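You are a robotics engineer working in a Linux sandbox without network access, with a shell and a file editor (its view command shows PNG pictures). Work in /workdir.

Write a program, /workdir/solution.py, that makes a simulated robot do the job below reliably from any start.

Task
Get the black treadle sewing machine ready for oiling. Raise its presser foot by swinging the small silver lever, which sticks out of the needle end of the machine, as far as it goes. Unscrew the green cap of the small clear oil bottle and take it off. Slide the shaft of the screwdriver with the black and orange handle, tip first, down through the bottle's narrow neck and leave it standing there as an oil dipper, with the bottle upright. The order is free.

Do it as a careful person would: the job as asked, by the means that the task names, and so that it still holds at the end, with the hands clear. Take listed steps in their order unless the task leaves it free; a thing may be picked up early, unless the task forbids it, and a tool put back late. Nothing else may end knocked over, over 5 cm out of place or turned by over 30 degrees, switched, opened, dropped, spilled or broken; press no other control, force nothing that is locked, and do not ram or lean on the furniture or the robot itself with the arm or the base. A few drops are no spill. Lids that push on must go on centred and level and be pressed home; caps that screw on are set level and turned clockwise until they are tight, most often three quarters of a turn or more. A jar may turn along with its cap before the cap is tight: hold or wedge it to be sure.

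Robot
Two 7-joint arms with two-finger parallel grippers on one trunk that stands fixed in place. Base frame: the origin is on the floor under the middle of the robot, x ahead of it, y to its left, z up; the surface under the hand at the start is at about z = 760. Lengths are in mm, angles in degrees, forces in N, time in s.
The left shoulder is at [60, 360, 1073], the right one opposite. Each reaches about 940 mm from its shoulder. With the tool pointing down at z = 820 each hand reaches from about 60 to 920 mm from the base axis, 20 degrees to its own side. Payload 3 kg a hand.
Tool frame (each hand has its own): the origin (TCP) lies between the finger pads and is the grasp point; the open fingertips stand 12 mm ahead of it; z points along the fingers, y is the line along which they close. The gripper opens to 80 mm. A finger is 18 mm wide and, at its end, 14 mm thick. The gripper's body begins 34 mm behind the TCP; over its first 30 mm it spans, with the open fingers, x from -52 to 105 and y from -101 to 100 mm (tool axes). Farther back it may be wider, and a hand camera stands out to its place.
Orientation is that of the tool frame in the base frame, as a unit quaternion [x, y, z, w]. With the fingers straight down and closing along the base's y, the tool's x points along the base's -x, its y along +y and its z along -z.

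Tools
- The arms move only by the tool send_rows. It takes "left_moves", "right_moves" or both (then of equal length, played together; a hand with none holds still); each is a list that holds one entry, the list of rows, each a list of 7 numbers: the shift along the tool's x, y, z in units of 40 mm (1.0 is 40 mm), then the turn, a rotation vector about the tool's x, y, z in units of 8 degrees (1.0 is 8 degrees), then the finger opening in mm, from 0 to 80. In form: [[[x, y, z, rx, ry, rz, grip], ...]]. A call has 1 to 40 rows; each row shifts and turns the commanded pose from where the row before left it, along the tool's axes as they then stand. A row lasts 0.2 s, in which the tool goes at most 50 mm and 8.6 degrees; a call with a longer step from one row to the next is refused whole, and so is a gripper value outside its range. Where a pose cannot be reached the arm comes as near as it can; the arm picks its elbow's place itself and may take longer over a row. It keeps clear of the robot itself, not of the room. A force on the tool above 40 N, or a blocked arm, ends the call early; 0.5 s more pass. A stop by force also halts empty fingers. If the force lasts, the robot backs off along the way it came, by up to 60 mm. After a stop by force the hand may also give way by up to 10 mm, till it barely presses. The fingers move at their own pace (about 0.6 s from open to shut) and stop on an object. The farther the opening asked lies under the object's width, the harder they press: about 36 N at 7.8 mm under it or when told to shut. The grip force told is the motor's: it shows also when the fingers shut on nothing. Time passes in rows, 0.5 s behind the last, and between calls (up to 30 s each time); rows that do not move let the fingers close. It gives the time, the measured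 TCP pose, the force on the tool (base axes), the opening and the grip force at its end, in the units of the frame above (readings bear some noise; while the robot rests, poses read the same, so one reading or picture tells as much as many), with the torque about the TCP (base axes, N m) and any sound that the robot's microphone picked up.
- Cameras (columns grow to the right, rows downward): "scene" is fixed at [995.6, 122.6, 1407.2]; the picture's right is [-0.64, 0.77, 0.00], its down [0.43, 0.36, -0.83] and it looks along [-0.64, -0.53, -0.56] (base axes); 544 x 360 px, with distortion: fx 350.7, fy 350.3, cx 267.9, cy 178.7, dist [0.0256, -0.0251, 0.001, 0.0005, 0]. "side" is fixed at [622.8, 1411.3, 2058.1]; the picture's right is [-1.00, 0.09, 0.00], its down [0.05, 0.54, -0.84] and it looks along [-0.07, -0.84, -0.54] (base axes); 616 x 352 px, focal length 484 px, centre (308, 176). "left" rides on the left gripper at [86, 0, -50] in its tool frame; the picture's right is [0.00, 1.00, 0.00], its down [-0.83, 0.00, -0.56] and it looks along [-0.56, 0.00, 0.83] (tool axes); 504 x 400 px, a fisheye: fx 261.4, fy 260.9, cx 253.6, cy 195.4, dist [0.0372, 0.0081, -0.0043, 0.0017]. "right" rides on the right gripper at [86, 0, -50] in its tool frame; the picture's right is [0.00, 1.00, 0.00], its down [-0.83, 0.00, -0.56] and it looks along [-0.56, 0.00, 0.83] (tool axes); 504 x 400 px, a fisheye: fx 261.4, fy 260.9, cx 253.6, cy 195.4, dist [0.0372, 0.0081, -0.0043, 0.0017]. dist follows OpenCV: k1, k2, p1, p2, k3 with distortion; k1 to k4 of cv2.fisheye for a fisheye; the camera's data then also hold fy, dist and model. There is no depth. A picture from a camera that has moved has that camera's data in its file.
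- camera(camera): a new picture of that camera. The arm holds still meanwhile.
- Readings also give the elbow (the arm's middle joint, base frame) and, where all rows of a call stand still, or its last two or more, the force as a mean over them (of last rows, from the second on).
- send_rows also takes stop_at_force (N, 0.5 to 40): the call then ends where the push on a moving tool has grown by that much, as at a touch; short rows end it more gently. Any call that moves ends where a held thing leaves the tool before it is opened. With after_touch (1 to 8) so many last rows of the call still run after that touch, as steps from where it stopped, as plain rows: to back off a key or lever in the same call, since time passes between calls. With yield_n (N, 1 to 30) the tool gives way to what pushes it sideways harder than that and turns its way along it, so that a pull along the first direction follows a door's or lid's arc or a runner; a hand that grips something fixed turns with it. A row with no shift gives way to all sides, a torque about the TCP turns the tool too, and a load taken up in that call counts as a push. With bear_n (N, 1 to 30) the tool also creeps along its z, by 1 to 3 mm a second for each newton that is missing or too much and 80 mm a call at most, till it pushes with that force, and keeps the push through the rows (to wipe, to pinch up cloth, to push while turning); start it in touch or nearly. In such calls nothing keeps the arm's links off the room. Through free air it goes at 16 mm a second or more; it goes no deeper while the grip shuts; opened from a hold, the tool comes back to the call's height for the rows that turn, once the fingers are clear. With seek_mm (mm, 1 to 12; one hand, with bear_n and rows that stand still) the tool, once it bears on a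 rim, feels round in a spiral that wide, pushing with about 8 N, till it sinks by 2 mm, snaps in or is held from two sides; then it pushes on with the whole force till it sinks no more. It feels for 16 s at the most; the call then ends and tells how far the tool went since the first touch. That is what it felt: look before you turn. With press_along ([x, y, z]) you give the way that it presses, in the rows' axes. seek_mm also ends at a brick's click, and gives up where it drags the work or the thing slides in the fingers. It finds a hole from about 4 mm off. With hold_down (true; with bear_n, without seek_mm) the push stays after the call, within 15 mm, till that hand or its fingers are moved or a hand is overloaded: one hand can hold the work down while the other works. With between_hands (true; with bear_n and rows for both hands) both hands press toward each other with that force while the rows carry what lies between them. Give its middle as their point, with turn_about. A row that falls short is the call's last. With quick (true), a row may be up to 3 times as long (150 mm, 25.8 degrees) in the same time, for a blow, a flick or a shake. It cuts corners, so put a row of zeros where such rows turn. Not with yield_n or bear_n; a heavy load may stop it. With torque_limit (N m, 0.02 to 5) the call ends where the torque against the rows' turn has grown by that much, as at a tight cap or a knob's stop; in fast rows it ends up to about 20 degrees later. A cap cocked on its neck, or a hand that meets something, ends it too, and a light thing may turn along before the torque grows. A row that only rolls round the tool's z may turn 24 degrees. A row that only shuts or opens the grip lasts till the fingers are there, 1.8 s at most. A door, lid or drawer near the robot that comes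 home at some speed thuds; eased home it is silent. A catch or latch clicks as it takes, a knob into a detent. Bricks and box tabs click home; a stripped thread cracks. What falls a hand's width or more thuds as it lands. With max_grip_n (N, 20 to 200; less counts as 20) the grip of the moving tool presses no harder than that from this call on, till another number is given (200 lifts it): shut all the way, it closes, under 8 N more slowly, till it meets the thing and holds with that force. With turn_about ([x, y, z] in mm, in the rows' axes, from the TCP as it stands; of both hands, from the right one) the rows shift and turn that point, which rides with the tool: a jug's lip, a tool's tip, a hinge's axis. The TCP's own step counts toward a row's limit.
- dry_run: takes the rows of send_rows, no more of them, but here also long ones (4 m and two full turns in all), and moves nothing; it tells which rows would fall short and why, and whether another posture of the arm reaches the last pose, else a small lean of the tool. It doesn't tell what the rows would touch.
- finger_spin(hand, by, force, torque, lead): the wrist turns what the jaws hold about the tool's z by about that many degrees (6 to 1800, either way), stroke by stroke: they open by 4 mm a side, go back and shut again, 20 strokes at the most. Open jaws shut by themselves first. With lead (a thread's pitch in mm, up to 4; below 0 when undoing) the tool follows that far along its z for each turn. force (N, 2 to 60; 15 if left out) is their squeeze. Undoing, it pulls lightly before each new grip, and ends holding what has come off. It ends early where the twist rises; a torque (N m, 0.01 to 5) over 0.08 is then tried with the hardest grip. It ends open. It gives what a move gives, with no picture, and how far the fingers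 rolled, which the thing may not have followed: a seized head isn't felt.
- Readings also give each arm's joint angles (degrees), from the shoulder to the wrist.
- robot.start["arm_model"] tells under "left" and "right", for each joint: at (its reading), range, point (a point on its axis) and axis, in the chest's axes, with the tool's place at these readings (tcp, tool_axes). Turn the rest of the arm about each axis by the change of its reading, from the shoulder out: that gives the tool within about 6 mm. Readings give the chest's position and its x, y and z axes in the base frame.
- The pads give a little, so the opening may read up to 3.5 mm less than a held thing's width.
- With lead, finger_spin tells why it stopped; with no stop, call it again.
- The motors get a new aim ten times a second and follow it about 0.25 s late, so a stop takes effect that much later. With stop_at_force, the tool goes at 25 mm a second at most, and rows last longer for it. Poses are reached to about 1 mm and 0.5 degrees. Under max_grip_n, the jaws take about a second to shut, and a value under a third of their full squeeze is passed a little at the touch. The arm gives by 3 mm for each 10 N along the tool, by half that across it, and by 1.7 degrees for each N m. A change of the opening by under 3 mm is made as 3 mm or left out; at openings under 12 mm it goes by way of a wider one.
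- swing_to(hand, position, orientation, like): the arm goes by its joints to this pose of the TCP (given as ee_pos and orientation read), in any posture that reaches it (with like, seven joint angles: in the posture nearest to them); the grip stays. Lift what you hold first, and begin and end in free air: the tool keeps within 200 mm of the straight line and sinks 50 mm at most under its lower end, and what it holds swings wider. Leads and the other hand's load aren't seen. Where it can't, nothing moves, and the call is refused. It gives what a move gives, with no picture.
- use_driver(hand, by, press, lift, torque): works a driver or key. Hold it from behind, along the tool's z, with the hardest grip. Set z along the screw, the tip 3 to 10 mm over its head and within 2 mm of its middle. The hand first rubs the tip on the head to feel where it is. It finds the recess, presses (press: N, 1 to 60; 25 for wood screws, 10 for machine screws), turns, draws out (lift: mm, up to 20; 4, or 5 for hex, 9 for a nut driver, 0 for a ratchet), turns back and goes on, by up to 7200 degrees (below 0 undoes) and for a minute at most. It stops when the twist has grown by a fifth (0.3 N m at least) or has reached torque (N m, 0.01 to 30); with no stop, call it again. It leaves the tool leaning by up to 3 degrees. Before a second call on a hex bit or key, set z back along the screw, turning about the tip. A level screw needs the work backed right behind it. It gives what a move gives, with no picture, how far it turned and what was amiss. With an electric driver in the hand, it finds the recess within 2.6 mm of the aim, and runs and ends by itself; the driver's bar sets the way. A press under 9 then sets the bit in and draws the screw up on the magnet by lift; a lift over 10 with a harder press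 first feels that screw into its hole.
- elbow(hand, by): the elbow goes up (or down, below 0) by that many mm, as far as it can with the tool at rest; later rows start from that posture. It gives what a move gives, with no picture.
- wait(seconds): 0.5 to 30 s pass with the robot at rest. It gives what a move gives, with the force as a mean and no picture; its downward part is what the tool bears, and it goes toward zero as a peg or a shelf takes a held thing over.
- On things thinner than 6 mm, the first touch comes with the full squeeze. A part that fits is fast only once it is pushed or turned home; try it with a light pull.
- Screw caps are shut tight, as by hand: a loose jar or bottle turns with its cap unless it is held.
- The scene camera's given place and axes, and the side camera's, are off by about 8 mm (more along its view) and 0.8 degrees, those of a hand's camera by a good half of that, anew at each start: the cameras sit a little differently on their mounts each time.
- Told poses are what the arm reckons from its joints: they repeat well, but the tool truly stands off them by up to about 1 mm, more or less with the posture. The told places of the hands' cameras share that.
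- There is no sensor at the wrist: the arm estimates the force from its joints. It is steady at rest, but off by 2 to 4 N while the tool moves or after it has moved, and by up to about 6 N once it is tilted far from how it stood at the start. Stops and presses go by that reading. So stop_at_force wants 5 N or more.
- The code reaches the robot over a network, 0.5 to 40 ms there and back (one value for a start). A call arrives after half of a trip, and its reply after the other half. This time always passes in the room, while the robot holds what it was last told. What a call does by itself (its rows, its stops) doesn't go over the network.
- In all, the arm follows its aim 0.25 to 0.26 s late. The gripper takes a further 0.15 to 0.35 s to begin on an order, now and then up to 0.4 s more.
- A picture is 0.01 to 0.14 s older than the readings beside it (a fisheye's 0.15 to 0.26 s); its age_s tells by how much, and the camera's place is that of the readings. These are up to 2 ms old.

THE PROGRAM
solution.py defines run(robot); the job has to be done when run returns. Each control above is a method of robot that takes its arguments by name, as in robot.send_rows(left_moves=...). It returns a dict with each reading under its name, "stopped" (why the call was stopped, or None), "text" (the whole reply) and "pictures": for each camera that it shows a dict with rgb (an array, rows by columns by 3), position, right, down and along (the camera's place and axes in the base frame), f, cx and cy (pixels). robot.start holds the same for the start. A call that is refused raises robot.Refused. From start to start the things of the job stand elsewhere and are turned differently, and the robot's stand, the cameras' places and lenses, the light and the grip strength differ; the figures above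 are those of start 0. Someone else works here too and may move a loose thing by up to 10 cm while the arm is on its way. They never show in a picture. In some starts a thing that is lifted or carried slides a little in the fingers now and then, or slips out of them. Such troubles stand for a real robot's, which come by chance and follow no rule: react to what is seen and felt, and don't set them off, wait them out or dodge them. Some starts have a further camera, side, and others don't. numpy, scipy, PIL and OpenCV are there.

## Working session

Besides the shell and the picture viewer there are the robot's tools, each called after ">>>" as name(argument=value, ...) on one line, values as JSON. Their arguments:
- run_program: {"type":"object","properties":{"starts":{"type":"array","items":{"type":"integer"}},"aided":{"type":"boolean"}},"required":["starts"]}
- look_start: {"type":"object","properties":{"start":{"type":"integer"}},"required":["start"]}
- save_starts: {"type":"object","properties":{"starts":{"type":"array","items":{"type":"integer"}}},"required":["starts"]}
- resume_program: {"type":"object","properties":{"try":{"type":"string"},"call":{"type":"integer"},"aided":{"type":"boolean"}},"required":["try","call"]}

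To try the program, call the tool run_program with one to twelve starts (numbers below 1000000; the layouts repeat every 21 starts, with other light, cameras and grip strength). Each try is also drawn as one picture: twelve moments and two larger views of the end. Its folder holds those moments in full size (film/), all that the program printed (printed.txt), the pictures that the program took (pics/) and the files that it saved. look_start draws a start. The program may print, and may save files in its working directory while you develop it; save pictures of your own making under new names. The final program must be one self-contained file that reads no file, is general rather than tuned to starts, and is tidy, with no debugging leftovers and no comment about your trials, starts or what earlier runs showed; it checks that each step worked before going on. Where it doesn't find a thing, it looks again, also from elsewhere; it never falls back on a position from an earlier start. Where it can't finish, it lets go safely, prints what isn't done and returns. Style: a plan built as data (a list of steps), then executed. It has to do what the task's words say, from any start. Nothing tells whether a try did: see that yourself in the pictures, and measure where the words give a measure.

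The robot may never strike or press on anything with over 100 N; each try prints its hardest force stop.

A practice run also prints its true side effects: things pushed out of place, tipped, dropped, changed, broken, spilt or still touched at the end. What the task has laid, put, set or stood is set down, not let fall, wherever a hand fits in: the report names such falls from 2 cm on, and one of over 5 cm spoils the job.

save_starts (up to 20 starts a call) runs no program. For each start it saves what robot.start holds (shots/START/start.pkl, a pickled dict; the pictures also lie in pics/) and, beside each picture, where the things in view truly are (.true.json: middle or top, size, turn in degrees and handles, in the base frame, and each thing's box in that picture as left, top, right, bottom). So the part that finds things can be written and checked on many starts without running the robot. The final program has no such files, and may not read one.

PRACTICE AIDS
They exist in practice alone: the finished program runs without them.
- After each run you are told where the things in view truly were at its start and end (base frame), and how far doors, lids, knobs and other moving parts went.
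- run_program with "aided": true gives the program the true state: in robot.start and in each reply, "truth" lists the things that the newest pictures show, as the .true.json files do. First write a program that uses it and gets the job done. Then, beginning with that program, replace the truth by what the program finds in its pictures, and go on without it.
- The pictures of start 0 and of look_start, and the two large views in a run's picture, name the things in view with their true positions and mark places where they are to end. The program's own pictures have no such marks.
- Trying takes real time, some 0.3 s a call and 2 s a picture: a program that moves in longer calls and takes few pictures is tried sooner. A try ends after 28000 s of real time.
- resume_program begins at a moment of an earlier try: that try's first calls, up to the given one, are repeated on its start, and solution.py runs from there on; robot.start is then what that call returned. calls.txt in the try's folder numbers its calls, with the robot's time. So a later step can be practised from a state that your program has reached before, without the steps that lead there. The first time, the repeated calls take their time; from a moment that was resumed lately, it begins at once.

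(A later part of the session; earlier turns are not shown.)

```bash
cd /workdir; cat src/10_head.py src/60_robot.py
```

```text
"""Gets the treadle sewing machine ready for oiling.

The job is a list of steps (PLAN, at the end of the file), each with an action and a test that
tells whether it is done. Things are found in the pictures of the hand cameras, and every motion
is tried on a model of the arms and the work place before it is sent.

Lengths are in mm, angles in degrees, forces in N. A pose is a pair (position, rotation matrix).
"""
from collections import namedtuple
from contextlib import suppress
from copy import copy
from itertools import islice, product

import cv2
import numpy as np
from scipy.spatial.transform import Rotation


class Setback(Exception):
    """A step did not go as planned and has to be tried again."""


# ---------------------------------------------------------------------------------------------
# Geometry
# ---------------------------------------------------------------------------------------------

X, Y, UP = np.eye(3)
TABLE = 760.0


def norm(v):
    return np.linalg.norm(v, axis=-1)


def unit(v):
    v = np.asarray(v, float)
    return v / (norm(v)[..., None] + 1e-12)


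def turn(axis, angle):
    return Rotation.from_rotvec(unit(axis) * angle, degrees=True).as_matrix()


def heading(angle):
    a = np.radians(angle)
    return np.stack([np.cos(a), np.sin(a), np.zeros_like(a)], -1)


def bearing(v):
    return float(np.degrees(np.arctan2(v[1], v[0])))


def at_height(point, z):
    return np.array([point[0], point[1], z], float)


def axes(z, x):
    """The rotation whose z axis is z and whose x axis lies nearest to x."""
    z = unit(z)
    x = unit(x - z * (x @ z))
    return np.column_stack([x, np.cross(z, x), z])


def aim(azimuth, pitch, roll=0.0):
    """Fingers along the azimuth and down by the pitch; at roll 0 the camera is on top."""
    return turn(UP, azimuth) @ turn(Y, pitch) @ axes(X, UP) @ turn(UP, roll)


def twist(first, second):
    """The rotation vector that leads from the first rotation to the second, in the first's axes."""
    return Rotation.from_matrix(np.swapaxes(first, -1, -2) @ second).as_rotvec(degrees=True)


def subdivide(ways, mm, degrees):
    """Positions and rotations in short steps along ways that have equally many poses."""
    p = np.array([[pose[0] for pose in way] for way in ways], float)
    r = np.array([[pose[1] for pose in way] for way in ways], float)
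    points, rotations = [p[:, 0]], [r[:, 0]]
    for k in range(p.shape[1] - 1):
        shift, roll = p[:, k + 1] - p[:, k], twist(r[:, k], r[:, k + 1])
        count = int(np.ceil(max(norm(shift).max() / mm, norm(roll).max() / degrees, 1e-6)))
        for share in np.arange(1, count + 1) / count:
            points.append(p[:, k] + shift * share)
            rotations.append(r[:, k] @ Rotation.from_rotvec(roll * share, degrees=True).as_matrix())
    return np.stack(points, 1), np.stack(rotations, 1)
# ---------------------------------------------------------------------------------------------
# Driving the robot
# ---------------------------------------------------------------------------------------------

EMPTY_WIDTH = 15.0      # everything that the hands take is wider than this
FULL_GRIP = 200


class Arm(Kinematics):
    """One arm of the robot: what it reads, what it was last told and what it holds."""

    def __init__(self, name, robot, readings):
        super().__init__(name, robot.start)
        self.robot, self.readings = robot, readings
        self.partner = None
        self.lens = None
        self.target, self.opening = self.pose, OPEN
        self.rest, self.resting = self.posture, True
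        self.holds, self.load = None, NO_LOAD
        self.way_in = None              # opening and poses by which it went in between things

    @property
    def pose(self):
        return (np.array(self.readings[self.name + "_ee_pos"], float),
                Rotation.from_quat(self.readings[self.name + "_orientation"]).as_matrix())

    @property
    def posture(self):
        return np.array(self.readings[self.name + "_joint angles"], float)

    @property
    def width(self):
        return self.readings[self.name + "_width"]

    def body(self, postures):
        """Centres and radii of the balls of the arm, its hand and its load, in some postures."""
        centres, p, r = self.balls(np.atleast_2d(postures))
        hand = np.vstack([HAND_BALLS, finger_balls(self.width), self.load])
        return (np.concatenate([centres, carried(hand, p, r)], 1).reshape(-1, 3),
                np.tile(np.concatenate([ARM_BALLS[:, 4], hand[:, 3]]), len(p)))

    def call(self, control, **arguments):
        """Uses a control and tells what stopped it, if anything did."""
        reply = getattr(self.robot, control)(**arguments)
        self.readings.update(reply)
        stopped = reply.get("stopped")
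        if stopped:
            self.target = self.pose
        self.check_load(stopped and "left the tool" in stopped)
        self.partner.check_load()
        return stopped

    def check_load(self, gone=False):
        if self.holds and (gone or self.width < EMPTY_WIDTH):
            thing, self.holds, self.load = self.holds, None, NO_LOAD
            if self.way_in is None and self.target[0][2] < TABLE + 100:
                self.way_in = self.opening, [self.shifted(UP * 50), self.target]
            raise Setback(f"the {thing} slipped out of the {self.name} hand")

    def send(self, rows, end, **guards):
        """Sends rows that lead to the pose `end`."""
        self.target = end
        return self.call("send_rows", **{self.name + "_moves": [rows]}, **guards)

    def move(self, way, mm=25.0, degrees=7.0, **guards):
        """Goes straight from pose to pose in rows this long; tells what stopped it, if anything."""
        p, r = (part[0] for part in subdivide([[self.target, *way]], mm, degrees))
        rows = np.column_stack([np.einsum("nji,nj->ni", r[:-1], np.diff(p, axis=0)) / 40,
                                twist(r[:-1], r[1:]) / 8, np.full(len(p) - 1, self.opening)])
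        for first in range(0, len(rows), 40):
            last = min(first + 40, len(rows))
            stopped = self.send(rows[first:last].tolist(), (p[last], r[last]), **guards)
            if stopped:
                return stopped
        return None

    def glide(self, way, **pace):
        """A move through free air, which has to arrive."""
        for _ in range(2):
            stopped = self.move(way, **pace)
            if stopped:
                raise Setback(f"the {self.name} arm was stopped: {stopped}")
            p, r = self.pose
            if norm(p - way[-1][0]) < 3 and norm(twist(r, way[-1][1])) < 1.5:
                return
            way = way[-1:]
        raise Setback(f"the {self.name} arm fell short of its aim")

    def shifted(self, shift):
        return self.target[0] + shift, self.target[1]

    def jaws(self, opening, force=FULL_GRIP):
        """Sets the opening; whatever was held is let go."""
        self.holds, self.load = None, NO_LOAD
        if opening != self.opening:
            self.opening = opening
            self.send([[0.0] * 6 + [float(opening)]] * 2, self.target, max_grip_n=force)

    def roll(self, angle, opening, force):
        """Sets the opening and then turns about the tool's z."""
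        self.opening, count = opening, int(np.ceil(abs(angle) / 20))
        steps = [0.0] + [angle / count / 8] * count
        return self.send([[0.0] * 5 + [step, float(opening)] for step in steps],
                         (self.target[0], self.target[1] @ turn(UP, angle)), max_grip_n=force)

    def back_out(self):
        """Opens the fingers and takes the hand back along the way by which it went in."""
        if self.way_in is not None:
            opening, poses = self.way_in
            self.jaws(opening)
            self.way_in = None
            nearest = np.argmin([norm(pose[0] - self.pose[0]) for pose in poses])
            self.move(poses[:max(nearest, 1)][::-1], mm=14)

    def swing(self, posture):
        """Goes by the joints to a posture; tells whether the robot agreed to."""
        (p,), (r,) = self.tool(posture[None])
        try:
            stopped = self.call("swing_to", hand=self.name, like=posture.tolist(), position=p.tolist(),
                                orientation=Rotation.from_matrix(r).as_quat().tolist())
        except self.robot.Refused:
            return False
        if stopped:
            raise Setback(f"the {self.name} arm was stopped: {stopped}")
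        self.target = p, r
        return True

    def shot(self):
        """The data of a new picture, once the arm has stood for longer than a picture's age."""
        self.call("wait", seconds=0.5)
        self.call("camera", camera=self.name)
        return self.readings["pictures"][self.name], self.pose

    def picture(self):
        return Picture(*self.shot(), self.lens)


# A way that an arm can go: its poses, the postures along it, its merit, which of the offered ways
# it is, and the poses that lead straight to its start (if none, the arm swings there).
Choice = namedtuple("Choice", "arm way postures merit key lead", defaults=[None])
GOOD = 40           # the merit of a way with room to spare


def best_merit(choices):
    return max([choice.merit for choice in choices], default=-200)


class Job:
    """The two arms, and what is known of the work place and of the work."""

    def __init__(self, robot):
        readings = dict(robot.start)
        self.arms = left, right = [Arm(name, robot, readings) for name in ("left", "right")]
        left.partner, right.partner = right, left
        self.rng = np.random.default_rng(0)
        self.machine = None
        self.bottle = None              # the middle of its foot
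        self.bottle_home = None         # where it belongs, while it stands elsewhere
        self.neck_sure = False          # the open neck was seen there, and nothing has cast doubt
        self.rocking = False            # the neck was seen to move to and fro
        self.doubted = None             # the last place on which doubt was cast
        self.cap = None                 # where it lies on the table
        self.driver = None              # where it lies on the table
        self.driver_home = None         # where it lay last
        self.grip = None                # the screwdriver in the frame of the tool that holds it
        self.grip_picture = None        # that grip, as the holding hand saw it
        self.lever_down = self.uncapped = self.dipped = False

    def holder_of(self, thing):
        return next((arm for arm in self.arms if arm.holds == thing), None)

    def hands_free(self):
        return self.machine is not None and not any(arm.holds for arm in self.arms)

    def may_doubt(self, place):
        """A thing that was doubted, and then found in the same place again, is believed there."""
        return self.doubted is None or norm(self.doubted - place) > 6

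    def supposing(self, **places):
        """The job as it would be with things in other places."""
        job = copy(self)
        vars(job).update(places)
        return job

    def solids(self):
        solids = [solid._replace(centre=in_base(self.machine, solid.centre), yaw=self.machine.yaw)
                  for solid in KEEP_OUT] + ROBOT_STAND
        if self.bottle is not None:
            solids += [column("bottle", self.bottle, BOTTLE_RADIUS + 1, TABLE, 870),
                       column("neck", self.bottle, CAP_RADIUS + 1, 870, 916)]
        if self.cap is not None:
            solids.append(column("cap", self.cap, CAP_RADIUS + 3, TABLE, TABLE + 15))
        if self.driver is not None:
            collar, direction = self.driver
            solids += [Solid("driver", collar + direction * along, np.array([half, 0]), radius,
                             TABLE, high, bearing(direction))
                       for along, half, radius, high in ((-51, 35, 18, 793), (51, 51, 4, 778))]
        elif self.driver_home is not None and not self.holder_of("screwdriver"):
            solids.append(column("dipper", self.bottle, 28, NECK_LEVEL, NECK_LEVEL + 110))
        return solids

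    def space(self, arm, opening=None, load=None, touch=(), without=(), other=None):
        """An idle other arm counts as being at rest, since it goes there before this one moves."""
        partner = arm.partner
        if other is None:
            other = partner.posture if partner.holds or partner.resting else partner.rest
        solids = [solid for solid in self.solids() if solid.name not in without] + trunk(partner)
        return Space(arm, solids, partner.body(other), arm.width if opening is None else opening,
                     arm.load if load is None else load, touch)

    def choices(self, arm, ways, costs=None, start=None, gap=NEAR_GAP, leeway=LEEWAY, **space):
        """The best posture for each of the ways that the arm can follow, the best way first."""
        best = {}
        for index, postures, merit in self.space(arm, **space).options(
                ways, arm.posture, costs, start, gap, leeway):
            best.setdefault(index, Choice(arm, ways[index], postures, merit, index))
        return list(best.values())

    def onward(self, arm, start, ways, costs=None, **space):
        """Choices that the tool can get to from a posture in straight lines: up, over and down."""
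        (p,), (r,) = arm.tool(start[None])
        leads = [[(at_height(p, first[2]) if first[2] > p[2] else at_height(first, p[2]), rotation),
                  (first, rotation)] for (first, rotation), *_ in ways]
        untouching = [choice.key for choice in self.choices(
            arm, [[(p, r), *lead] for lead in leads], start=start, **dict(space, touch=()))]
        joined = [[(p, r), *lead, *way[1:]] for lead, way in zip(leads, ways)]
        return [choice._replace(way=ways[choice.key], lead=leads[choice.key], postures=(
            choice.postures[nearest_posture(choice, ways[choice.key][0]):]))
            for choice in self.choices(arm, joined, costs, start, **space)
            if choice.key in untouching]

    def swing_to(self, arm, posture, **space):
        """Takes the arm to a posture by a free route; tells whether there was one."""
        arm.back_out()
        route = self.space(arm, **space).route(arm.posture, posture, self.rng)
        if route is None:
            return False
        arm.resting = False
        return all(arm.swing(step) for first, last in zip(route, route[1:])
                   for step in np.linspace(first, last, int(np.abs(last - first).max() / 50) + 2)[1:])

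    def send_to_rest(self, arm):
        """Takes the arm to its rest; if the other one is idle and in the way, that goes first."""
        partner = arm.partner
        if not arm.resting and not self.swing_to(arm, arm.rest, other=partner.posture):
            if (partner.holds or partner.resting
                    or not self.swing_to(partner, partner.rest, other=arm.posture)):
                raise Setback(f"the {arm.name} arm has no free way to its rest")
            partner.resting = True
            self.send_to_rest(arm)
        arm.resting = True

    def travel(self, choices, purpose):
        """Takes an arm to the start of the best choice that can be got to, and returns that one."""
        for choice in sorted(choices, key=lambda choice: -choice.merit)[:6]:
            if not choice.arm.partner.holds:
                self.send_to_rest(choice.arm.partner)
            if choice.lead:
                choice.arm.glide(choice.lead)
            if choice.lead or self.swing_to(choice.arm, choice.postures[0]):
                return choice
        raise Setback(f"no arm has a free way to {purpose}")

    def check_way(self, arm, way, **space):
        """Makes sure that the arm can go this way from the posture that it truly has."""
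        free = self.space(arm, other=arm.partner.posture, **space)
        if not free.options([[arm.target, *way]], start=arm.posture, gap=-4, leeway=4):
            raise Setback(f"the {arm.name} arm's way is not free")

    def views(self, arm, sights, distances, dips, unlike=(), other=None):
        """Choices of poses from which the arm's camera has a clear view of the sights.

        The nearer ones are better, and those that look along none of the directions `unlike`.
        """
        sights = np.reshape(sights, (-1, 3))
        middle = sights.mean(0)
        blinds = [solid for solid in self.solids()
                  if solid_gaps([solid], sights[None], np.full(len(sights), 12.0)).min() > 0]
        space = self.space(arm, other=None if other is None else other[0])
        ways, costs = [], []
        for azimuth, dip, distance in product(range(-140, 141, 20), dips, distances):
            along = aim(self.machine.yaw + azimuth, dip)[:, 2]
            eye = middle - along * distance
            lines = np.linspace(sights + unit(eye - sights) * 30, eye, 14).reshape(1, -1, 3)
            width = np.full(lines.shape[1], 3.0)
            if min(solid_gaps(blinds, lines, width).min(), space.other_gap(lines, width)[0]) < 0:
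                continue
            likeness = max([abs(along @ direction) for direction in unlike], default=0)
            for roll in range(0, 360, 60):
                r = aim(self.machine.yaw + azimuth, dip, roll) @ LENS[1].T
                ways.append([(eye - r @ LENS[0], r)])
                costs.append(50 * (distance / distances[0] - 1) + 90 * likeness ** 4)
        return self.choices(arm, ways, costs, gap=FREE_GAP, other=other) if ways else []

    def viewer(self, sights, distances=(280, 350, 450), dips=(45, 65), unlike=()):
        """Takes a free hand to where it sees the sights, and returns its arm."""
        choices = [choice._replace(merit=choice.merit - 10 * arm.resting)
                   for arm in self.arms if not arm.holds
                   for choice in self.views(arm, sights, distances, dips, unlike)]
        return self.travel(choices, "a good view").arm

    def seek(self, name, find, pictures=(), near=None):
        """What `find` finds in the pictures at hand, or else in new ones from changing sides."""
        found, directions = find(pictures) if pictures else None, []
        spots = list(in_base(self.machine, [(-170, y, 800) for y in (260, 40, 400, 150)]))
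        for spot in spots if near is None else [near, near, *spots]:
            if found is not None:
                break
            with suppress(Setback):
                picture = self.viewer(spot, unlike=directions[-2:]).picture()
                found = find([picture])
                directions.append(picture.axes[:, 2])
        if found is None:
            raise Setback(f"the {name} is not to be seen")
        return found


def nearest_posture(choice, pose):
    """Which of the postures along a choice is the one at this pose."""
    p, r = choice.arm.tool(choice.postures)
    return int(np.argmin(norm(p - pose[0]) + norm(twist(r, pose[1]))))
```

```bash
cd /workdir; cat src/70_steps.py src/80_run.py
```

```text
# ---------------------------------------------------------------------------------------------
# The steps: the machine
# ---------------------------------------------------------------------------------------------

LEVER_PIVOT = np.array([25.0, 160.0, 874.0])    # in the machine's frame, level with the push
LEVER_PADDLE = np.array([-63.0, 0.0, 19.0])     # from there to the top of the paddle, when it is up
LEVER_SWING = 50.0
FINGER_END = np.array([9.0, 7.0])               # half the sides of a fingertip


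def rest_posture(job, arm):
    """A posture at the arm's own side, well away from the work."""
    work = in_base(job.machine, (-150, 150, 900))
    ways = [[(np.array([x, y * np.sign(arm.shoulder[1]), z]), aim(azimuth, 90))] for x, y, z, azimuth
            in product((100, 220, 340), (380, 520, 660), (1120, 1220), (135, 180, 225))]
    costs = [-min(norm(way[0][0] - work), 560) / 4 for way in ways]
    choices = job.choices(arm, ways, costs, gap=40)
    return choices[0].postures[0] if choices else arm.posture


def survey(job):
    """Calibrates the hand cameras and finds the machine; the hands turn to look again."""
    shots = {arm: [] for arm in job.arms}
    for angle in (0, 35, -70, 35):
        for arm in job.arms:
            if angle:
                arm.glide([(arm.target[0], arm.target[1] @ turn(UP, angle))])
            shots[arm].append(arm.shot())
            arm.lens = find_lens([Picture(*shot, LENS) for shot in shots[arm]], arm.width)
        if any(arm.lens is None for arm in job.arms):
            continue
        pictures = [Picture(*shot, arm.lens) for arm in job.arms for shot in shots[arm]]
        job.machine = find_machine(pictures)
        if job.machine is not None:
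            for arm in job.arms:
                arm.rest, arm.resting = rest_posture(job, arm), False
            job.bottle = locate_bottle(job, pictures)
            job.driver = find_lying_driver(pictures, job.machine)
            return
    raise Setback("the sewing machine is not to be seen")


def lever_pose(machine, rotation, finger, angle):
    """The pose at which the leading corner of an open finger touches the paddle at this angle."""
    swing = turn(UP, machine.yaw) @ turn(-Y, angle)
    corner = np.append(FINGER_END * np.tanh(-5 * swing[:, 2] @ rotation[:, :2]), FINGERTIP)
    corner[1] += finger * (OPEN / 2 + FINGER_END[1])
    return in_base(machine, LEVER_PIVOT) + swing @ LEVER_PADDLE - rotation @ corner, rotation


def lever_way(machine, rotation, finger):
    push = [lever_pose(machine, rotation, finger, angle)
            for angle in (-12, 5, 24, 42, LEVER_SWING, LEVER_SWING + 11)]
    return [(push[0][0] - rotation[:, 2] * 35, rotation), *push]


def lever_choices(job):
    ways = [lever_way(job.machine, aim(job.machine.yaw + azimuth, pitch, roll), finger)
            for azimuth, pitch, roll, finger
            in product(range(-90, 11, 10), range(10, 51, 10), range(0, 360, 15), (1, -1))]
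    return [choice for arm in job.arms
            for choice in job.choices(arm, ways, gap=2, opening=OPEN, touch=["lever"])]


def swing_lever(job):
    """Pushes the lever down along its arc until its stop is felt."""
    bed_end = in_base(job.machine, [(-80, 165, 770), (-80, 60, 770), (20, 175, 770)])
    directions = []
    for _ in range(3):
        picture = job.viewer(bed_end, (250, 320, 420), (40, 55), directions).picture()
        directions.append(picture.axes[:, 2])
        machine = find_machine([picture], job.machine)
        if machine is not None:
            job.machine = machine
            break
    else:
        raise Setback("the machine's bed is not to be seen from near")
    choices = lever_choices(job)
    if not choices:
        make_room(job, lever_choices)
    choice = job.travel(choices or lever_choices(job), "the lever")
    arm, (above, *push) = choice.arm, choice.way[1:]
    arm.jaws(OPEN)
    job.check_way(arm, [above, *push], touch=["lever"])
    arm.way_in = OPEN, choice.way
    arm.glide([above], mm=12)
    stopped = arm.move(push[:3], mm=5) or arm.move(push[3:], mm=1.5, stop_at_force=12)
    job.lever_down = bool(stopped) and norm(arm.pose[0] - push[3][0]) < 11
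    arm.back_out()
    if not job.lever_down:
        raise Setback("the lever's stop was not felt where it should be")


# ---------------------------------------------------------------------------------------------
# The steps: the bottle and its cap
# ---------------------------------------------------------------------------------------------

HOLD_LEVEL, CAP_GRIP_LEVEL = 820.0, 911.0
GENTLE_GRIP = 30
THREAD_TURN, STROKES = 360.0, (120.0, 90.0, 60.0)
CAP_OPENING = 50.0
CAP_BALLS = np.array([[0, 0, 3, 18.0]])
BOTTLE = ["bottle", "neck"]
IN_PLACE = 35.0         # how far from its place the bottle may be left


def on_free_table(job, places, radius, without=()):
    """Which of the places on the table have this much room around them."""
    solids = [solid._replace(low=TABLE) for solid in job.solids()
              if solid.name not in ["table", "wall", "laundry", "dipper", *without]]
    room = solid_gaps(solids, places[None] + UP * 3, np.full(len(places), radius))[0].min(1)
    local = ((places - job.machine.origin) @ turn(UP, job.machine.yaw))[:, :2]
    low, high = np.transpose(TABLE_TOP)
    return (room > 0) & (local > low + radius).all(1) & (local < high - radius).all(1)


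def locate_bottle(job, pictures):
    """The foot of the bottle: by the cap while that is on, else by its body; or None."""
    if not job.uncapped:
        cap = find_cap(pictures, job.machine)
        return None if cap is None else at_height(cap, TABLE)
    places = table_lattice(job.machine, 6, TABLE)
    places = places[norm(places - job.bottle) < 130]
    return find_open_bottle(pictures, places[on_free_table(job, places, 15, BOTTLE)])


def find_bottle(job, pictures=()):
    near = None if job.bottle is None else job.bottle + UP * 90
    job.bottle = job.seek("bottle", lambda pictures: locate_bottle(job, pictures), pictures, near)


def bottle_in_doubt(job, picture):
    """Whether the picture fails to show the bottle in its place."""
    foot = (find_open_bottle([picture], job.bottle[None]) if job.uncapped
            else locate_bottle(job, [picture]))
    return (foot is None or norm(foot - job.bottle) > 10) and job.may_doubt(job.bottle)


def check_bottle(job, picture):
    if bottle_in_doubt(job, picture):
        job.doubted, job.neck_sure = job.bottle, False
        find_bottle(job, [picture])
        raise Setback("the bottle did not seem to be where it was")


def hold_way(foot, rotation):
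    grip = at_height(foot, HOLD_LEVEL + 25 * rotation[2, 2] + 2)
    back = -unit(at_height(rotation[:, 2], 0))
    return [(grip + back * away + UP * up, rotation) for away, up in ((105, 60), (70, 25), (0, 0))]


def hold_choices(job):
    ways = [hold_way(job.bottle, aim(job.machine.yaw + azimuth, pitch))
            for azimuth, pitch in product(range(-110, 111, 10), (3, 8))]
    return [choice for arm in job.arms
            for choice in job.choices(arm, ways, opening=OPEN, without=BOTTLE)]


def spin_way(foot, azimuth, stroke):
    """Down to the cap, round by a stroke, and up."""
    grip, first, last = at_height(foot, CAP_GRIP_LEVEL), aim(azimuth, 90), aim(azimuth + stroke, 90)
    return [(grip + UP * 80, first), (grip, first), (grip, last), (grip + UP * 40, last)]


def spin_choices(job, arm, holder_posture, **limits):
    spins = list(product(range(0, 360, 15), STROKES))
    ways = [spin_way(job.bottle, job.machine.yaw + azimuth, stroke) for azimuth, stroke in spins]
    costs = [(STROKES[0] - stroke) / 10 for _, stroke in spins]
    return job.choices(arm, ways, costs, opening=CAP_OPENING, without=BOTTLE, other=holder_posture,
                       **limits)


def partnered_holds(job):
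    """The ways to hold the bottle that leave the other hand a way to turn the cap."""
    holds = []
    for hold in hold_choices(job):
        for spin in spin_choices(job, hold.arm.partner, hold.postures[-1])[:1]:
            merits = hold.merit, spin.merit
            holds.append(hold._replace(merit=min(merits) + sum(merits) / 4))
    return holds


def grasp_bottle(job, choices):
    """Takes the bottle by its body, after a last look at it; returns the arm."""
    choice = job.travel(choices, "the bottle")
    arm, (standoff, rotation), expected = choice.arm, choice.way[0], job.bottle
    arm.jaws(OPEN)
    if job.uncapped:
        check_bottle(job, arm.picture())
    else:
        find_bottle(job, [arm.picture()])
    if norm(job.bottle - expected) > 15 or norm(arm.pose[0] - standoff) > 5:
        raise Setback("the bottle is not where it was")
    way = hold_way(job.bottle, rotation)
    job.check_way(arm, way, without=BOTTLE)
    arm.way_in = OPEN, way
    arm.glide(way[:2])
    check_bottle(job, arm.picture())
    if not arm.move(way[2:], mm=5, stop_at_force=9):
        arm.jaws(0, GENTLE_GRIP)
        if abs(arm.width - 2 * BOTTLE_RADIUS) < 5:
            arm.holds, job.doubted = "bottle", None
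            return arm
    raise Setback("the bottle did not come between the fingers")


def ease_off(arm):
    """Lets go of the bottle; fingers that stay close to it for a while keep it from rocking."""
    arm.jaws(2 * BOTTLE_RADIUS + 4)
    arm.call("wait", seconds=1.5)
    arm.back_out()


def carry_way(foot, goal, rotation):
    """From the grip on the bottle just above the table to the goal, and away from there."""
    start, end = hold_way(foot, rotation), hold_way(goal, rotation)
    return [start[2], (start[2][0] + UP * 12, rotation), (end[2][0] + UP * 12, rotation), *end[::-1]]


def carrying_holds(job, holds, goal):
    """Those ways to hold the bottle from which it can be carried to the goal."""
    kept = []
    for hold in holds:
        p, r = hold.way[-1]
        load = np.array([[*(at_height(job.bottle, z) - p) @ r, 27] for z in (790, 830, 885)])
        carries = job.choices(hold.arm, [carry_way(job.bottle, goal, r)], start=hold.postures[-1],
                              opening=OPEN, load=load, without=BOTTLE, touch=["table"])
        kept += [hold._replace(merit=min(hold.merit, carry.merit)) for carry in carries]
    return kept


def carry_bottle(job, holds, goal):
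    """Sets the bottle down at the goal, or as far on the way there as the hand gets with it."""
    arm = grasp_bottle(job, holds)
    rotation = arm.target[1]
    _, *over, down = carry_way(job.bottle, goal, rotation)[:4]
    if job.bottle_home is None:
        job.bottle_home = job.bottle
    try:
        arm.move(over, mm=10)
        arm.move([(at_height(arm.target[0], down[0][2]), rotation)], mm=3)
    finally:
        job.bottle, job.neck_sure = at_height(arm.pose[0], TABLE), False
        arm.way_in = OPEN, hold_way(job.bottle, rotation)
        ease_off(arm)
        if norm(job.bottle - job.bottle_home) < IN_PLACE:
            job.bottle_home = None
    if norm(job.bottle - goal) > 10:
        raise Setback("the bottle did not get to its goal")


def make_room(job, choices_of, least=GOOD):
    """Stands the bottle at the nearest place where there are good choices for the work at hand."""
    places = table_lattice(job.machine, 35, TABLE)
    places = places[on_free_table(job, places, 40, BOTTLE) & (norm(places - job.bottle) > 25)]
    holds = hold_choices(job)
    for place in places[np.argsort(norm(places - job.bottle))][:40]:
        carrying = carrying_holds(job, holds, place)
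        if carrying and best_merit(choices_of(job.supposing(bottle=place))) > least:
            return carry_bottle(job, carrying, place)
    raise Setback("there is no better place for the bottle")


def hold_bottle(job):
    """Holds the bottle so that the other hand can get at the cap."""
    if job.driver and not hold_choices(job):
        shift_driver(job, hold_choices)
    holds = partnered_holds(job)
    if not holds:
        make_room(job, partnered_holds)
    grasp_bottle(job, holds or partnered_holds(job))


def unscrew_cap(job):
    """Turns the cap stroke by stroke, and lifts it once it has come off its thread."""
    holder = job.holder_of("bottle")
    choice = job.travel(spin_choices(job, holder.partner, holder.posture, **EASED), "the cap")
    arm, stroke = choice.arm, norm(twist(choice.way[1][1], choice.way[2][1]))
    arm.jaws(CAP_OPENING)
    foot = locate_bottle(job, [arm.picture()])
    if foot is not None and norm(foot - job.bottle) < 12:
        job.bottle = foot
    above, grip, *_ = way = [(at_height(job.bottle, p[2]), r) for p, r in choice.way]
    job.check_way(arm, way, without=BOTTLE)
    arm.way_in = CAP_OPENING, [above, grip]
    arm.glide([above, (grip[0] + UP * 22, grip[1])])
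    if arm.move([grip], mm=4, stop_at_force=9):
        raise Setback("the fingers met something beside the cap")
    for turned in np.arange(stroke, 3 * THREAD_TURN, stroke):
        if arm.roll(-stroke, 0, GENTLE_GRIP) or abs(arm.width - 2 * CAP_RADIUS) > 6:
            job.uncapped = arm.width < 2 * CAP_RADIUS - 6
            raise Setback("the cap is not between the fingers")
        if turned > THREAD_TURN - 1 and lift_cap(arm):
            job.uncapped, arm.holds, arm.load, arm.way_in = True, "cap", CAP_BALLS, None
            arm.glide(way[3:])
            return
        arm.roll(stroke, CAP_OPENING, GENTLE_GRIP)
    raise Setback("the cap did not come off")


def lift_cap(arm):
    """Pulls lightly; a cap that does not come along is let go again."""
    seat = arm.target
    if not arm.move([arm.shifted(UP * 14)], mm=2, stop_at_force=9) and arm.width > EMPTY_WIDTH:
        return True
    arm.jaws(CAP_OPENING)
    arm.glide([seat])
    return False


def lay_cap_down(job):
    """Lays the cap on the table, away from the bottle, its place and the screwdriver."""
    arm = job.holder_of("cap")
    home = job.bottle if job.bottle_home is None else job.bottle_home
    needed = [Solid("", (home + job.bottle) / 2, np.array([norm(home - job.bottle) / 2, 0]),
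                    BOTTLE_RADIUS, TABLE, 800, bearing(home - job.bottle))]
    needed += [solid for solid in job.solids() if solid.name == "driver"]
    places = table_lattice(job.machine, 30, TABLE)
    places = places[on_free_table(job, places, 45)]
    room = solid_gaps(needed, places[None] + UP * 3, np.zeros(len(places)))[0].min(1)
    ways, costs = [], []
    for k, angle in product(np.flatnonzero(room > 45), range(-150, 181, 30)):
        ways.append([(places[k] + UP * up, turn(UP, angle) @ arm.target[1]) for up in (90, 22, 12)])
        costs.append(norm(places[k] - job.bottle) / 12 + abs(angle) / 12 - min(room[k], 110) / 3)
    space = dict(opening=CAP_OPENING, touch=["table"])
    way = job.travel(job.onward(arm, arm.posture, ways, costs, **space)
                     or job.choices(arm, ways, costs, **space), "a place for the cap").way
    arm.glide(way[1:2])
    arm.move([arm.shifted(-UP * 14)], mm=1.5, stop_at_force=7)
    job.cap, arm.way_in = at_height(way[2][0], TABLE), (CAP_OPENING, way[::2])
    arm.back_out()
< truncated lines 332-406 >
...er", find, pictures, near)
    job.dipped = found.collar[2] > TABLE + 100
    job.driver = None if job.dipped else found


def driver_balls(grip):
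    return np.array([[*grip.collar + grip.direction * along, radius] for along, radius in
                     ((-86, 17), (-60, 17), (-35, 16), (-12, 15), (15, 7), (35, 8), (55, 9),
                      (75, 10), (95, 11))])


def pick_way(driver, along, lean, side, tilt, skew):
    """From above onto the handle, as deep as the table lets the fingers go, and up again."""
    azimuth = bearing(driver.direction) + skew
    r = turn(heading(azimuth), tilt) @ aim(azimuth, 90 - lean, 90 - 90 * side)
    sink = np.abs(r[2]) @ [FINGER_END[0], DRIVER_OPENING / 2 + 2 * FINGER_END[1], FINGERTIP]
    middle = driver.collar + driver.direction * along
    grip = middle - r[:, 2] * max(2, (middle[2] - sink - TABLE - 1) / r[2, 2])
    return [(grip - r[:, 2] * back + UP * up, r) for back, up in ((110, 0), (35, 0), (0, 0), (20, 20))]


def pick_choices(job, pinches=ALL_PINCHES):
    ways = [pick_way(job.driver, *pinch) for pinch in pinches]
    costs = [(abs(along + 56) + abs(lean - 5)) / 3 + (abs(tilt) + abs(skew)) * 0.7
             for along, lean, _, tilt, skew in pinches]
    return [pick._replace(key=pinches[pick.key])
            for arm in job.arms for pick in job.choices(arm, ways, costs, **AT_DRIVER)[:10]]


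def dip_way(foot, grip, azimuth):
    """Tip over the neck, collar on the neck, and away from the handle."""
    r = axes(-UP, heading(azimuth)) @ axes(grip.direction, UP).T
    seated = at_height(foot, NECK_LEVEL) - r @ grip.collar
    return [(seated + shift, r) for shift in (UP * (SHAFT + TIP_CLEARANCE), 0, -heading(azimuth) * 70)]


def dip_choices(job, arm, grip, start, **limits):
    """Ways into the bottle; if there are any, those that lead straight on from a posture."""
    space = dict(opening=OPEN, load=driver_balls(grip), touch=BOTTLE, without=["driver", "dipper"],
                 **limits)
    ways = [dip_way(job.bottle, grip, job.machine.yaw + azimuth) for azimuth in range(-135, 136, 15)]
    return job.onward(arm, start, ways, **space) or job.choices(arm, ways, **space)


def dipping_picks(job):
    """The ways to take the screwdriver with which it can be brought into the bottle."""
    picks = []
    for pick in pick_choices(job, FIRM_PINCHES):
        for dip in dip_choices(job, pick.arm, grip_of(job.driver, pick.way[2]), pick.postures[-1])[:1]:
            picks.append(pick._replace(merit=min(pick.merit, dip.merit) + 20 * bool(dip.lead)))
    return picks


def take_driver(job, choices):
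    """Lifts the screwdriver off the table, after a last look at it; returns arm and pinch."""
    choice = job.travel(choices, "the screwdriver")
    arm, pinch, expected = choice.arm, choice.key, job.driver
    arm.jaws(OPEN)
    find_driver(job, [arm.picture()])
    if (norm(job.driver.collar - expected.collar) > 20 or norm(arm.pose[0] - choice.way[0][0]) > 5
            or job.driver.direction @ expected.direction < 0.98):
        raise Setback("the screwdriver is not where it was")
    way = pick_way(job.driver, *pinch)
    job.check_way(arm, way, **AT_DRIVER)
    arm.opening, arm.way_in = DRIVER_OPENING, (DRIVER_OPENING, way[:3])
    arm.glide(way[:2])
    if not shows_driver(arm.picture(), job.driver, 0.27) and job.may_doubt(job.driver.collar):
        job.doubted = job.driver.collar
        arm.back_out()
        find_driver(job, [arm.picture()])
        raise Setback("the screwdriver did not seem to be where it was")
    arm.move(way[2:3], mm=5, stop_at_force=9)
    if norm(arm.pose[0] - way[2][0]) < 8:
        arm.jaws(0)
    if not 20 < arm.width < 36 + abs(pinch[-1]) / 3:
        raise Setback("the screwdriver did not come between the fingers")
    job.grip, job.grip_picture = centred(grip_of(job.driver, arm.pose)), arm.picture()
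    gripped = held_driver(job.grip, arm.pose)
    if pinch in FIRM_PINCHES and not shows_driver(job.grip_picture, gripped, 0):
        raise Setback("the handle is not gripped where it should be")
    job.driver_home, job.driver = job.driver, None
    arm.holds, arm.load, arm.way_in = "screwdriver", driver_balls(job.grip), None
    arm.glide(way[3:], mm=10)
    return arm, pinch


def driver_places(job, driver):
    """Free places for the screwdriver on the table, those nearest to the given one first."""
    places = []
    for x, y, angle in sorted(lattice((35, 35, 30), (5, 5, 2)), key=lambda k: norm(k * [1, 1, 1.5])):
        place = Driver(driver.collar + [x, y, 0], turn(UP, angle) @ driver.direction)
        under = (place.collar + np.outer((-85, -50, 0, 45, 90), place.direction)) * [1, 1, 0]
        if on_free_table(job, under + UP * TABLE, 24, ["driver"]).all():
            places.append(place)
    return places


def set_driver_down(job, arm, place, way):
    """Goes along a way that ends with three poses: over the place, on the table, and away."""
    *over, down, away = way
    arm.glide(over, mm=12)
    arm.move([(down[0] - UP * 3, down[1])], mm=1.5, stop_at_force=7)
    job.driver, arm.way_in = place, (DRIVER_OPENING, [away, down])
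    arm.back_out()


def lay_way(place, rotation, grip):
    down = place.collar - rotation @ grip.collar
    return [(down + shift, rotation) for shift in (UP * 36, UP * 10, 0, -rotation[:, 2] * 70)]


def lay_driver(job):
    """Lays the screwdriver on the table again, near where it lay."""
    arm, places = job.holder_of("screwdriver"), driver_places(job, job.driver_home)[:60]
    ways = [lay_way(place, axes(place.direction, -UP) @ axes(job.grip.direction, UP).T, job.grip)
            for place in places]
    costs = np.arange(len(places))
    choice = job.travel(job.onward(arm, arm.posture, ways, costs, **AT_DRIVER)
                        or job.choices(arm, ways, costs, **AT_DRIVER), "a place for the screwdriver")
    set_driver_down(job, arm, places[choice.key], choice.way[1:])


def shift_way(driver, place, pinch):
    """With the screwdriver just off the table to another place, down, and away."""
    grip = pick_way(place, *pinch)[2]
    return [pick_way(driver, *pinch)[3], *lay_way(place, grip[1], grip_of(place, grip))]


def shifting_picks(job, places):
    """The ways to take the screwdriver to the first of the places that it can be carried to."""
    picks, kept = pick_choices(job), []
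    for place in places:
        for pick in picks:
            grip = grip_of(job.driver, pick.way[2])
            carries = job.choices(pick.arm, [shift_way(job.driver, place, pick.key)], **AT_DRIVER,
                                  load=np.vstack([driver_balls(grip), driver_balls(centred(grip))]),
                                  start=pick.postures[-1])
            kept += [pick._replace(merit=pick.merit + carry.merit / 4) for carry in carries]
        if kept:
            return kept, place
    return [], None


def shift_driver(job, choices_of):
    """Lays the screwdriver where there are good choices for the work at hand."""
    places = list(islice((place for place in driver_places(job, job.driver)
                          if best_merit(choices_of(job.supposing(driver=place))) > GOOD), 24))
    picks, place = shifting_picks(job, places)
    if not picks and shifting_picks(job.supposing(bottle=None), places)[0]:
        make_room(job, lambda job: shifting_picks(job, places)[0], 0)
        picks, place = shifting_picks(job, places)
    arm, pinch = take_driver(job, picks)
    set_driver_down(job, arm, place, shift_way(job.driver_home, place, pinch)[1:])


def pick_driver(job):
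    """Takes the screwdriver so that it can be brought into the bottle, or else shifts it."""
    picks = dipping_picks(job)
    if picks:
        take_driver(job, picks)
    else:
        shift_driver(job, dipping_picks)


def watching_views(job, dip):
    """Views for the other hand of the screwdriver over the bottle, across the fingers' way."""
    sights = [at_height(job.bottle, z) for z in (800, NECK_LEVEL + 30, NECK_LEVEL + 135)]
    return job.views(dip.arm.partner, sights, (260, 330, 420, 520), (5, 20, 35, 50),
                     [dip.way[0][1][:, 2], UP], dip.postures[::2])


def bring_over_neck(job, arm):
    """Takes the tip over the neck, and the other hand to where it sees that, if it can."""
    dips = dip_choices(job, arm, job.grip, arm.posture, **EASED)[:8]
    views = {dip.key: watching_views(job, dip) for dip in dips}
    dip = job.travel([dip._replace(merit=dip.merit + best_merit(views[dip.key]) / 2) for dip in dips],
                     "the bottle's neck")
    watching = any(job.swing_to(arm.partner, view.postures[0]) for view in views[dip.key][:4])
    return bearing(dip.way[1][0] - dip.way[2][0]), [arm.partner] * watching


def review_grip(job, arm, views, trust):
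    """Weighs what the other hand sees of the grip against what is known, unless that has slid."""
    picture, known = arm.picture(), held_driver(job.grip, arm.pose)
    slid = slide_between(job.grip_picture, picture, job.grip) > 9
    seen = find_held_driver(views[0], known, arm.pose[1][:, 1]) if views else None
    if seen is not None:
        collar, direction = np.add(known, np.subtract(seen, known) * (1 if slid else trust))
        job.grip, job.grip_picture = grip_of(Driver(collar, unit(direction)), arm.pose), picture
        arm.load = driver_balls(job.grip)
    elif slid:
        job.neck_sure = False
        raise Setback("the screwdriver has slid in the fingers")


def slide_in(arm, above, seated):
    """Lowers the shaft by feel; tells whether the handle came to rest on the neck."""
    arm.glide([(above[0] - UP * (TIP_CLEARANCE - 8), above[1])], mm=6, degrees=2)
    stopped = (arm.move([arm.shifted(-UP * 16)], mm=2, stop_at_force=7)
               or arm.move([(seated[0] + UP * 10, seated[1])], mm=5, stop_at_force=8)
               or arm.move([arm.shifted(-UP * 22)], mm=1.5, stop_at_force=7))
    return bool(stopped) and arm.pose[0][2] < seated[0][2] + 14


def dip_driver(job):
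    """Slides the shaft into the neck and lets go; if it meets the rim, it goes by sight alone."""
    arm = job.holder_of("screwdriver")
    azimuth, watchers = bring_over_neck(job, arm)
    for trust in (0.5, 1.0):
        views = [watcher.picture() for watcher in watchers]
        for view in views:
            check_bottle(job, view)
        review_grip(job, arm, views, trust)
        above, seated, away = dip_way(job.bottle, job.grip, azimuth)
        job.check_way(arm, [above, seated, away], touch=BOTTLE)
        arm.glide([above], mm=10, degrees=3)
        if slide_in(arm, above, seated) and not any(bottle_in_doubt(job, watcher.picture())
                                                    for watcher in watchers):
            arm.way_in = OPEN, [away, arm.target]
            arm.back_out()
            return find_driver(job, [looker.picture() for looker in [arm, *watchers]])
        arm.move([above], mm=10)
    job.neck_sure = False
    raise Setback("the screwdriver did not go into the neck")


def clear_hands(job):
    for arm in sorted(job.arms, key=lambda arm: -norm(arm.posture - arm.rest)):
        if not arm.holds:
            job.send_to_rest(arm)


# ---------------------------------------------------------------------------------------------
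# The plan and its execution
# ---------------------------------------------------------------------------------------------

# The first step that is due is taken: it is ready and not done, and there are tries left for it and
# for the step that it prepares. One that has just failed twice lets the next one go first.
Step = namedtuple("Step", "name action tries done ready prepares", defaults=[None])

PLAN = [
    Step("find the sewing machine", survey, 2,
         done=lambda job: job.machine is not None,
         ready=lambda job: True),
    Step("find the bottle", find_bottle, 2,
         done=lambda job: job.bottle is not None,
         ready=lambda job: job.machine is not None),
    Step("find the screwdriver", find_driver, 6,
         done=lambda job: job.driver or job.holder_of("screwdriver") or job.dipped,
         ready=lambda job: job.machine is not None),
    Step("raise the presser foot", swing_lever, 4,
         done=lambda job: job.lever_down,
         ready=lambda job: job.hands_free()),
    Step("hold the bottle", hold_bottle, 8,
         done=lambda job: job.holder_of("bottle") or job.uncapped,
         ready=lambda job: job.bottle is not None, prepares="unscrew the cap"),
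    Step("unscrew the cap", unscrew_cap, 5,
         done=lambda job: job.uncapped,
         ready=lambda job: job.holder_of("bottle")),
    Step("lay the cap down", lay_cap_down, 4,
         done=lambda job: not job.holder_of("cap"),
         ready=lambda job: True),
    Step("see where the cap is", find_fallen_cap, 3,
         done=lambda job: job.cap is not None or not job.uncapped,
         ready=lambda job: not job.holder_of("cap")),
    Step("let go of the bottle", release_bottle, 8,
         done=lambda job: not job.holder_of("bottle"),
         ready=lambda job: True),
    Step("look into the neck", look_into_neck, 12,
         done=lambda job: job.neck_sure or job.dipped,
         ready=lambda job: job.uncapped and job.hands_free()),
    Step("leave the bottle in its place", return_bottle, 12,
         done=lambda job: job.bottle_home is None,
         ready=lambda job: job.hands_free() and (job.neck_sure or not job.uncapped)),
    Step("steady the bottle", steady_bottle, 3,
         done=lambda job: not job.rocking or job.dipped,
         ready=lambda job: job.hands_free()),
    Step("pick up the screwdriver", pick_driver, 10,
         done=lambda job: job.holder_of("screwdriver") or job.dipped,
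         ready=lambda job: job.neck_sure and job.driver,
         prepares="stand the screwdriver in the bottle"),
    Step("stand the screwdriver in the bottle", dip_driver, 10,
         done=lambda job: job.dipped,
         ready=lambda job: job.neck_sure and job.holder_of("screwdriver")),
    Step("put the screwdriver down again", lay_driver, 10,
         done=lambda job: not job.holder_of("screwdriver"),
         ready=lambda job: True),
    Step("clear the hands", clear_hands, 4,
         done=lambda job: all(arm.resting for arm in job.arms),
         ready=lambda job: True),
]


def run(robot):
    job = Job(robot)
    tries, failed = {step.name: step.tries for step in PLAN}, []
    while due := [step for step in PLAN if step.ready(job) and not step.done(job)
                  and tries[step.name] and tries[step.prepares or step.name]]:
        step = min(due, key=lambda step: failed[-2:] == [step, step])
        tries[step.name] -= 1
        try:
            step.action(job)
            failed.clear()
        except (Setback, robot.Refused) as setback:
            print(f"{step.name}: {setback}")
            failed.append(step)
    undone = [step.name for step in PLAN if not step.done(job)]
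    print("Not done: " + "; ".join(undone) if undone else "The machine is ready for oiling.")
```

```bash
cd /workdir; sed -n 325,412p src/70_steps.py
```

```text
    space = dict(opening=CAP_OPENING, touch=["table"])
    way = job.travel(job.onward(arm, arm.posture, ways, costs, **space)
                     or job.choices(arm, ways, costs, **space), "a place for the cap").way
    arm.glide(way[1:2])
    arm.move([arm.shifted(-UP * 14)], mm=1.5, stop_at_force=7)
    job.cap, arm.way_in = at_height(way[2][0], TABLE), (CAP_OPENING, way[::2])
    arm.back_out()


def find_fallen_cap(job):
    """Finds a cap that has slipped out of the hand: back on the neck, or on the table."""
    picture = job.viewer(job.bottle + UP * 90).picture()
    cap = find_cap([picture], job.machine)
    if cap is not None and norm(at_height(cap, TABLE) - job.bottle) < 10:
        job.uncapped = False
    else:
        job.cap = job.seek("cap", lambda seen: find_cap(seen, job.machine, TABLE), [picture])


def release_bottle(job):
    arm = job.holder_of("bottle")
    if not arm.partner.holds:
        with suppress(Setback):
            job.send_to_rest(arm.partner)
    ease_off(arm)


def return_bottle(job):
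    places = job.bottle_home + lattice((12, 12, 0), (2, 2, 0))
    holds = hold_choices(job)
    for place in places[np.argsort(norm(places - job.bottle_home))][:21]:
        carrying = carrying_holds(job, holds, place)
        if carrying:
            return carry_bottle(job, carrying, place)
    raise Setback("the bottle cannot be carried back")


def look_into_neck(job):
    """Sees from above that the neck is open, just where it is, and whether it stands still."""
    for _ in range(3):
        arm = job.viewer(at_height(job.bottle, NECK_LEVEL), (140, 180, 240), (89, 84))
        pictures = [arm.picture() for _ in range(3)]
        necks = [neck for picture in pictures if (neck := find_neck(picture, job.bottle)) is not None]
        if len(necks) > 1:
            job.bottle, job.neck_sure = at_height(np.mean(necks, axis=0), TABLE), True
            job.rocking = np.ptp(necks, axis=0).max() > 2
            return
        find_bottle(job, pictures[-1:])
    raise Setback("the open neck is not to be seen")


def steady_bottle(job):
    ease_off(grasp_bottle(job, hold_choices(job)))
    job.rocking = job.neck_sure = False


# ---------------------------------------------------------------------------------------------
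# The steps: the screwdriver
# ---------------------------------------------------------------------------------------------

DRIVER_OPENING = 48.0
TIP_CLEARANCE = 20.0            # of the tip over the neck, while it is lined up
# Ways to pinch the handle: where along it, the fingers' lean toward the tip, the camera's side,
# the hand's tilt about the handle, and its turn about the upright away from square.
FIRM_PINCHES = list(product((-62, -50, -38), range(-30, 31, 10), (1, -1), (0,), (0,)))
SKEWS = range(-24, 25, 12)
ALL_PINCHES = [*product((-76, -56, -38, -14), range(-45, 46, 15), (1, -1), (0,), SKEWS),
               *product((-76, -56, -40), range(-30, 31, 15), (1, -1), (-14, 14), SKEWS)]
AT_DRIVER = dict(opening=DRIVER_OPENING, touch=["table", "bed"], without=["driver", "dipper"])


def find_driver(job, pictures=()):
    """Finds the screwdriver: standing in the open bottle, or lying on the table."""
    def find(pictures):
        standing = let_go and find_dipper(pictures, job.bottle)
        return standing or find_lying_driver(pictures, job.machine)

    let_go = job.driver is None and job.driver_home is not None
    near = None if job.driver is None else job.driver.collar
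    if let_go:
        near, job.neck_sure = (at_height(job.bottle, NECK_LEVEL) + job.driver_home.collar) / 2, False
    found = job.seek("screwdriver", find, pictures, near)
    job.dipped = found.collar[2] > TABLE + 100
    job.driver = None if job.dipped else found


def driver_balls(grip):
    return np.array([[*grip.collar + grip.direction * along, radius] for along, radius in
```

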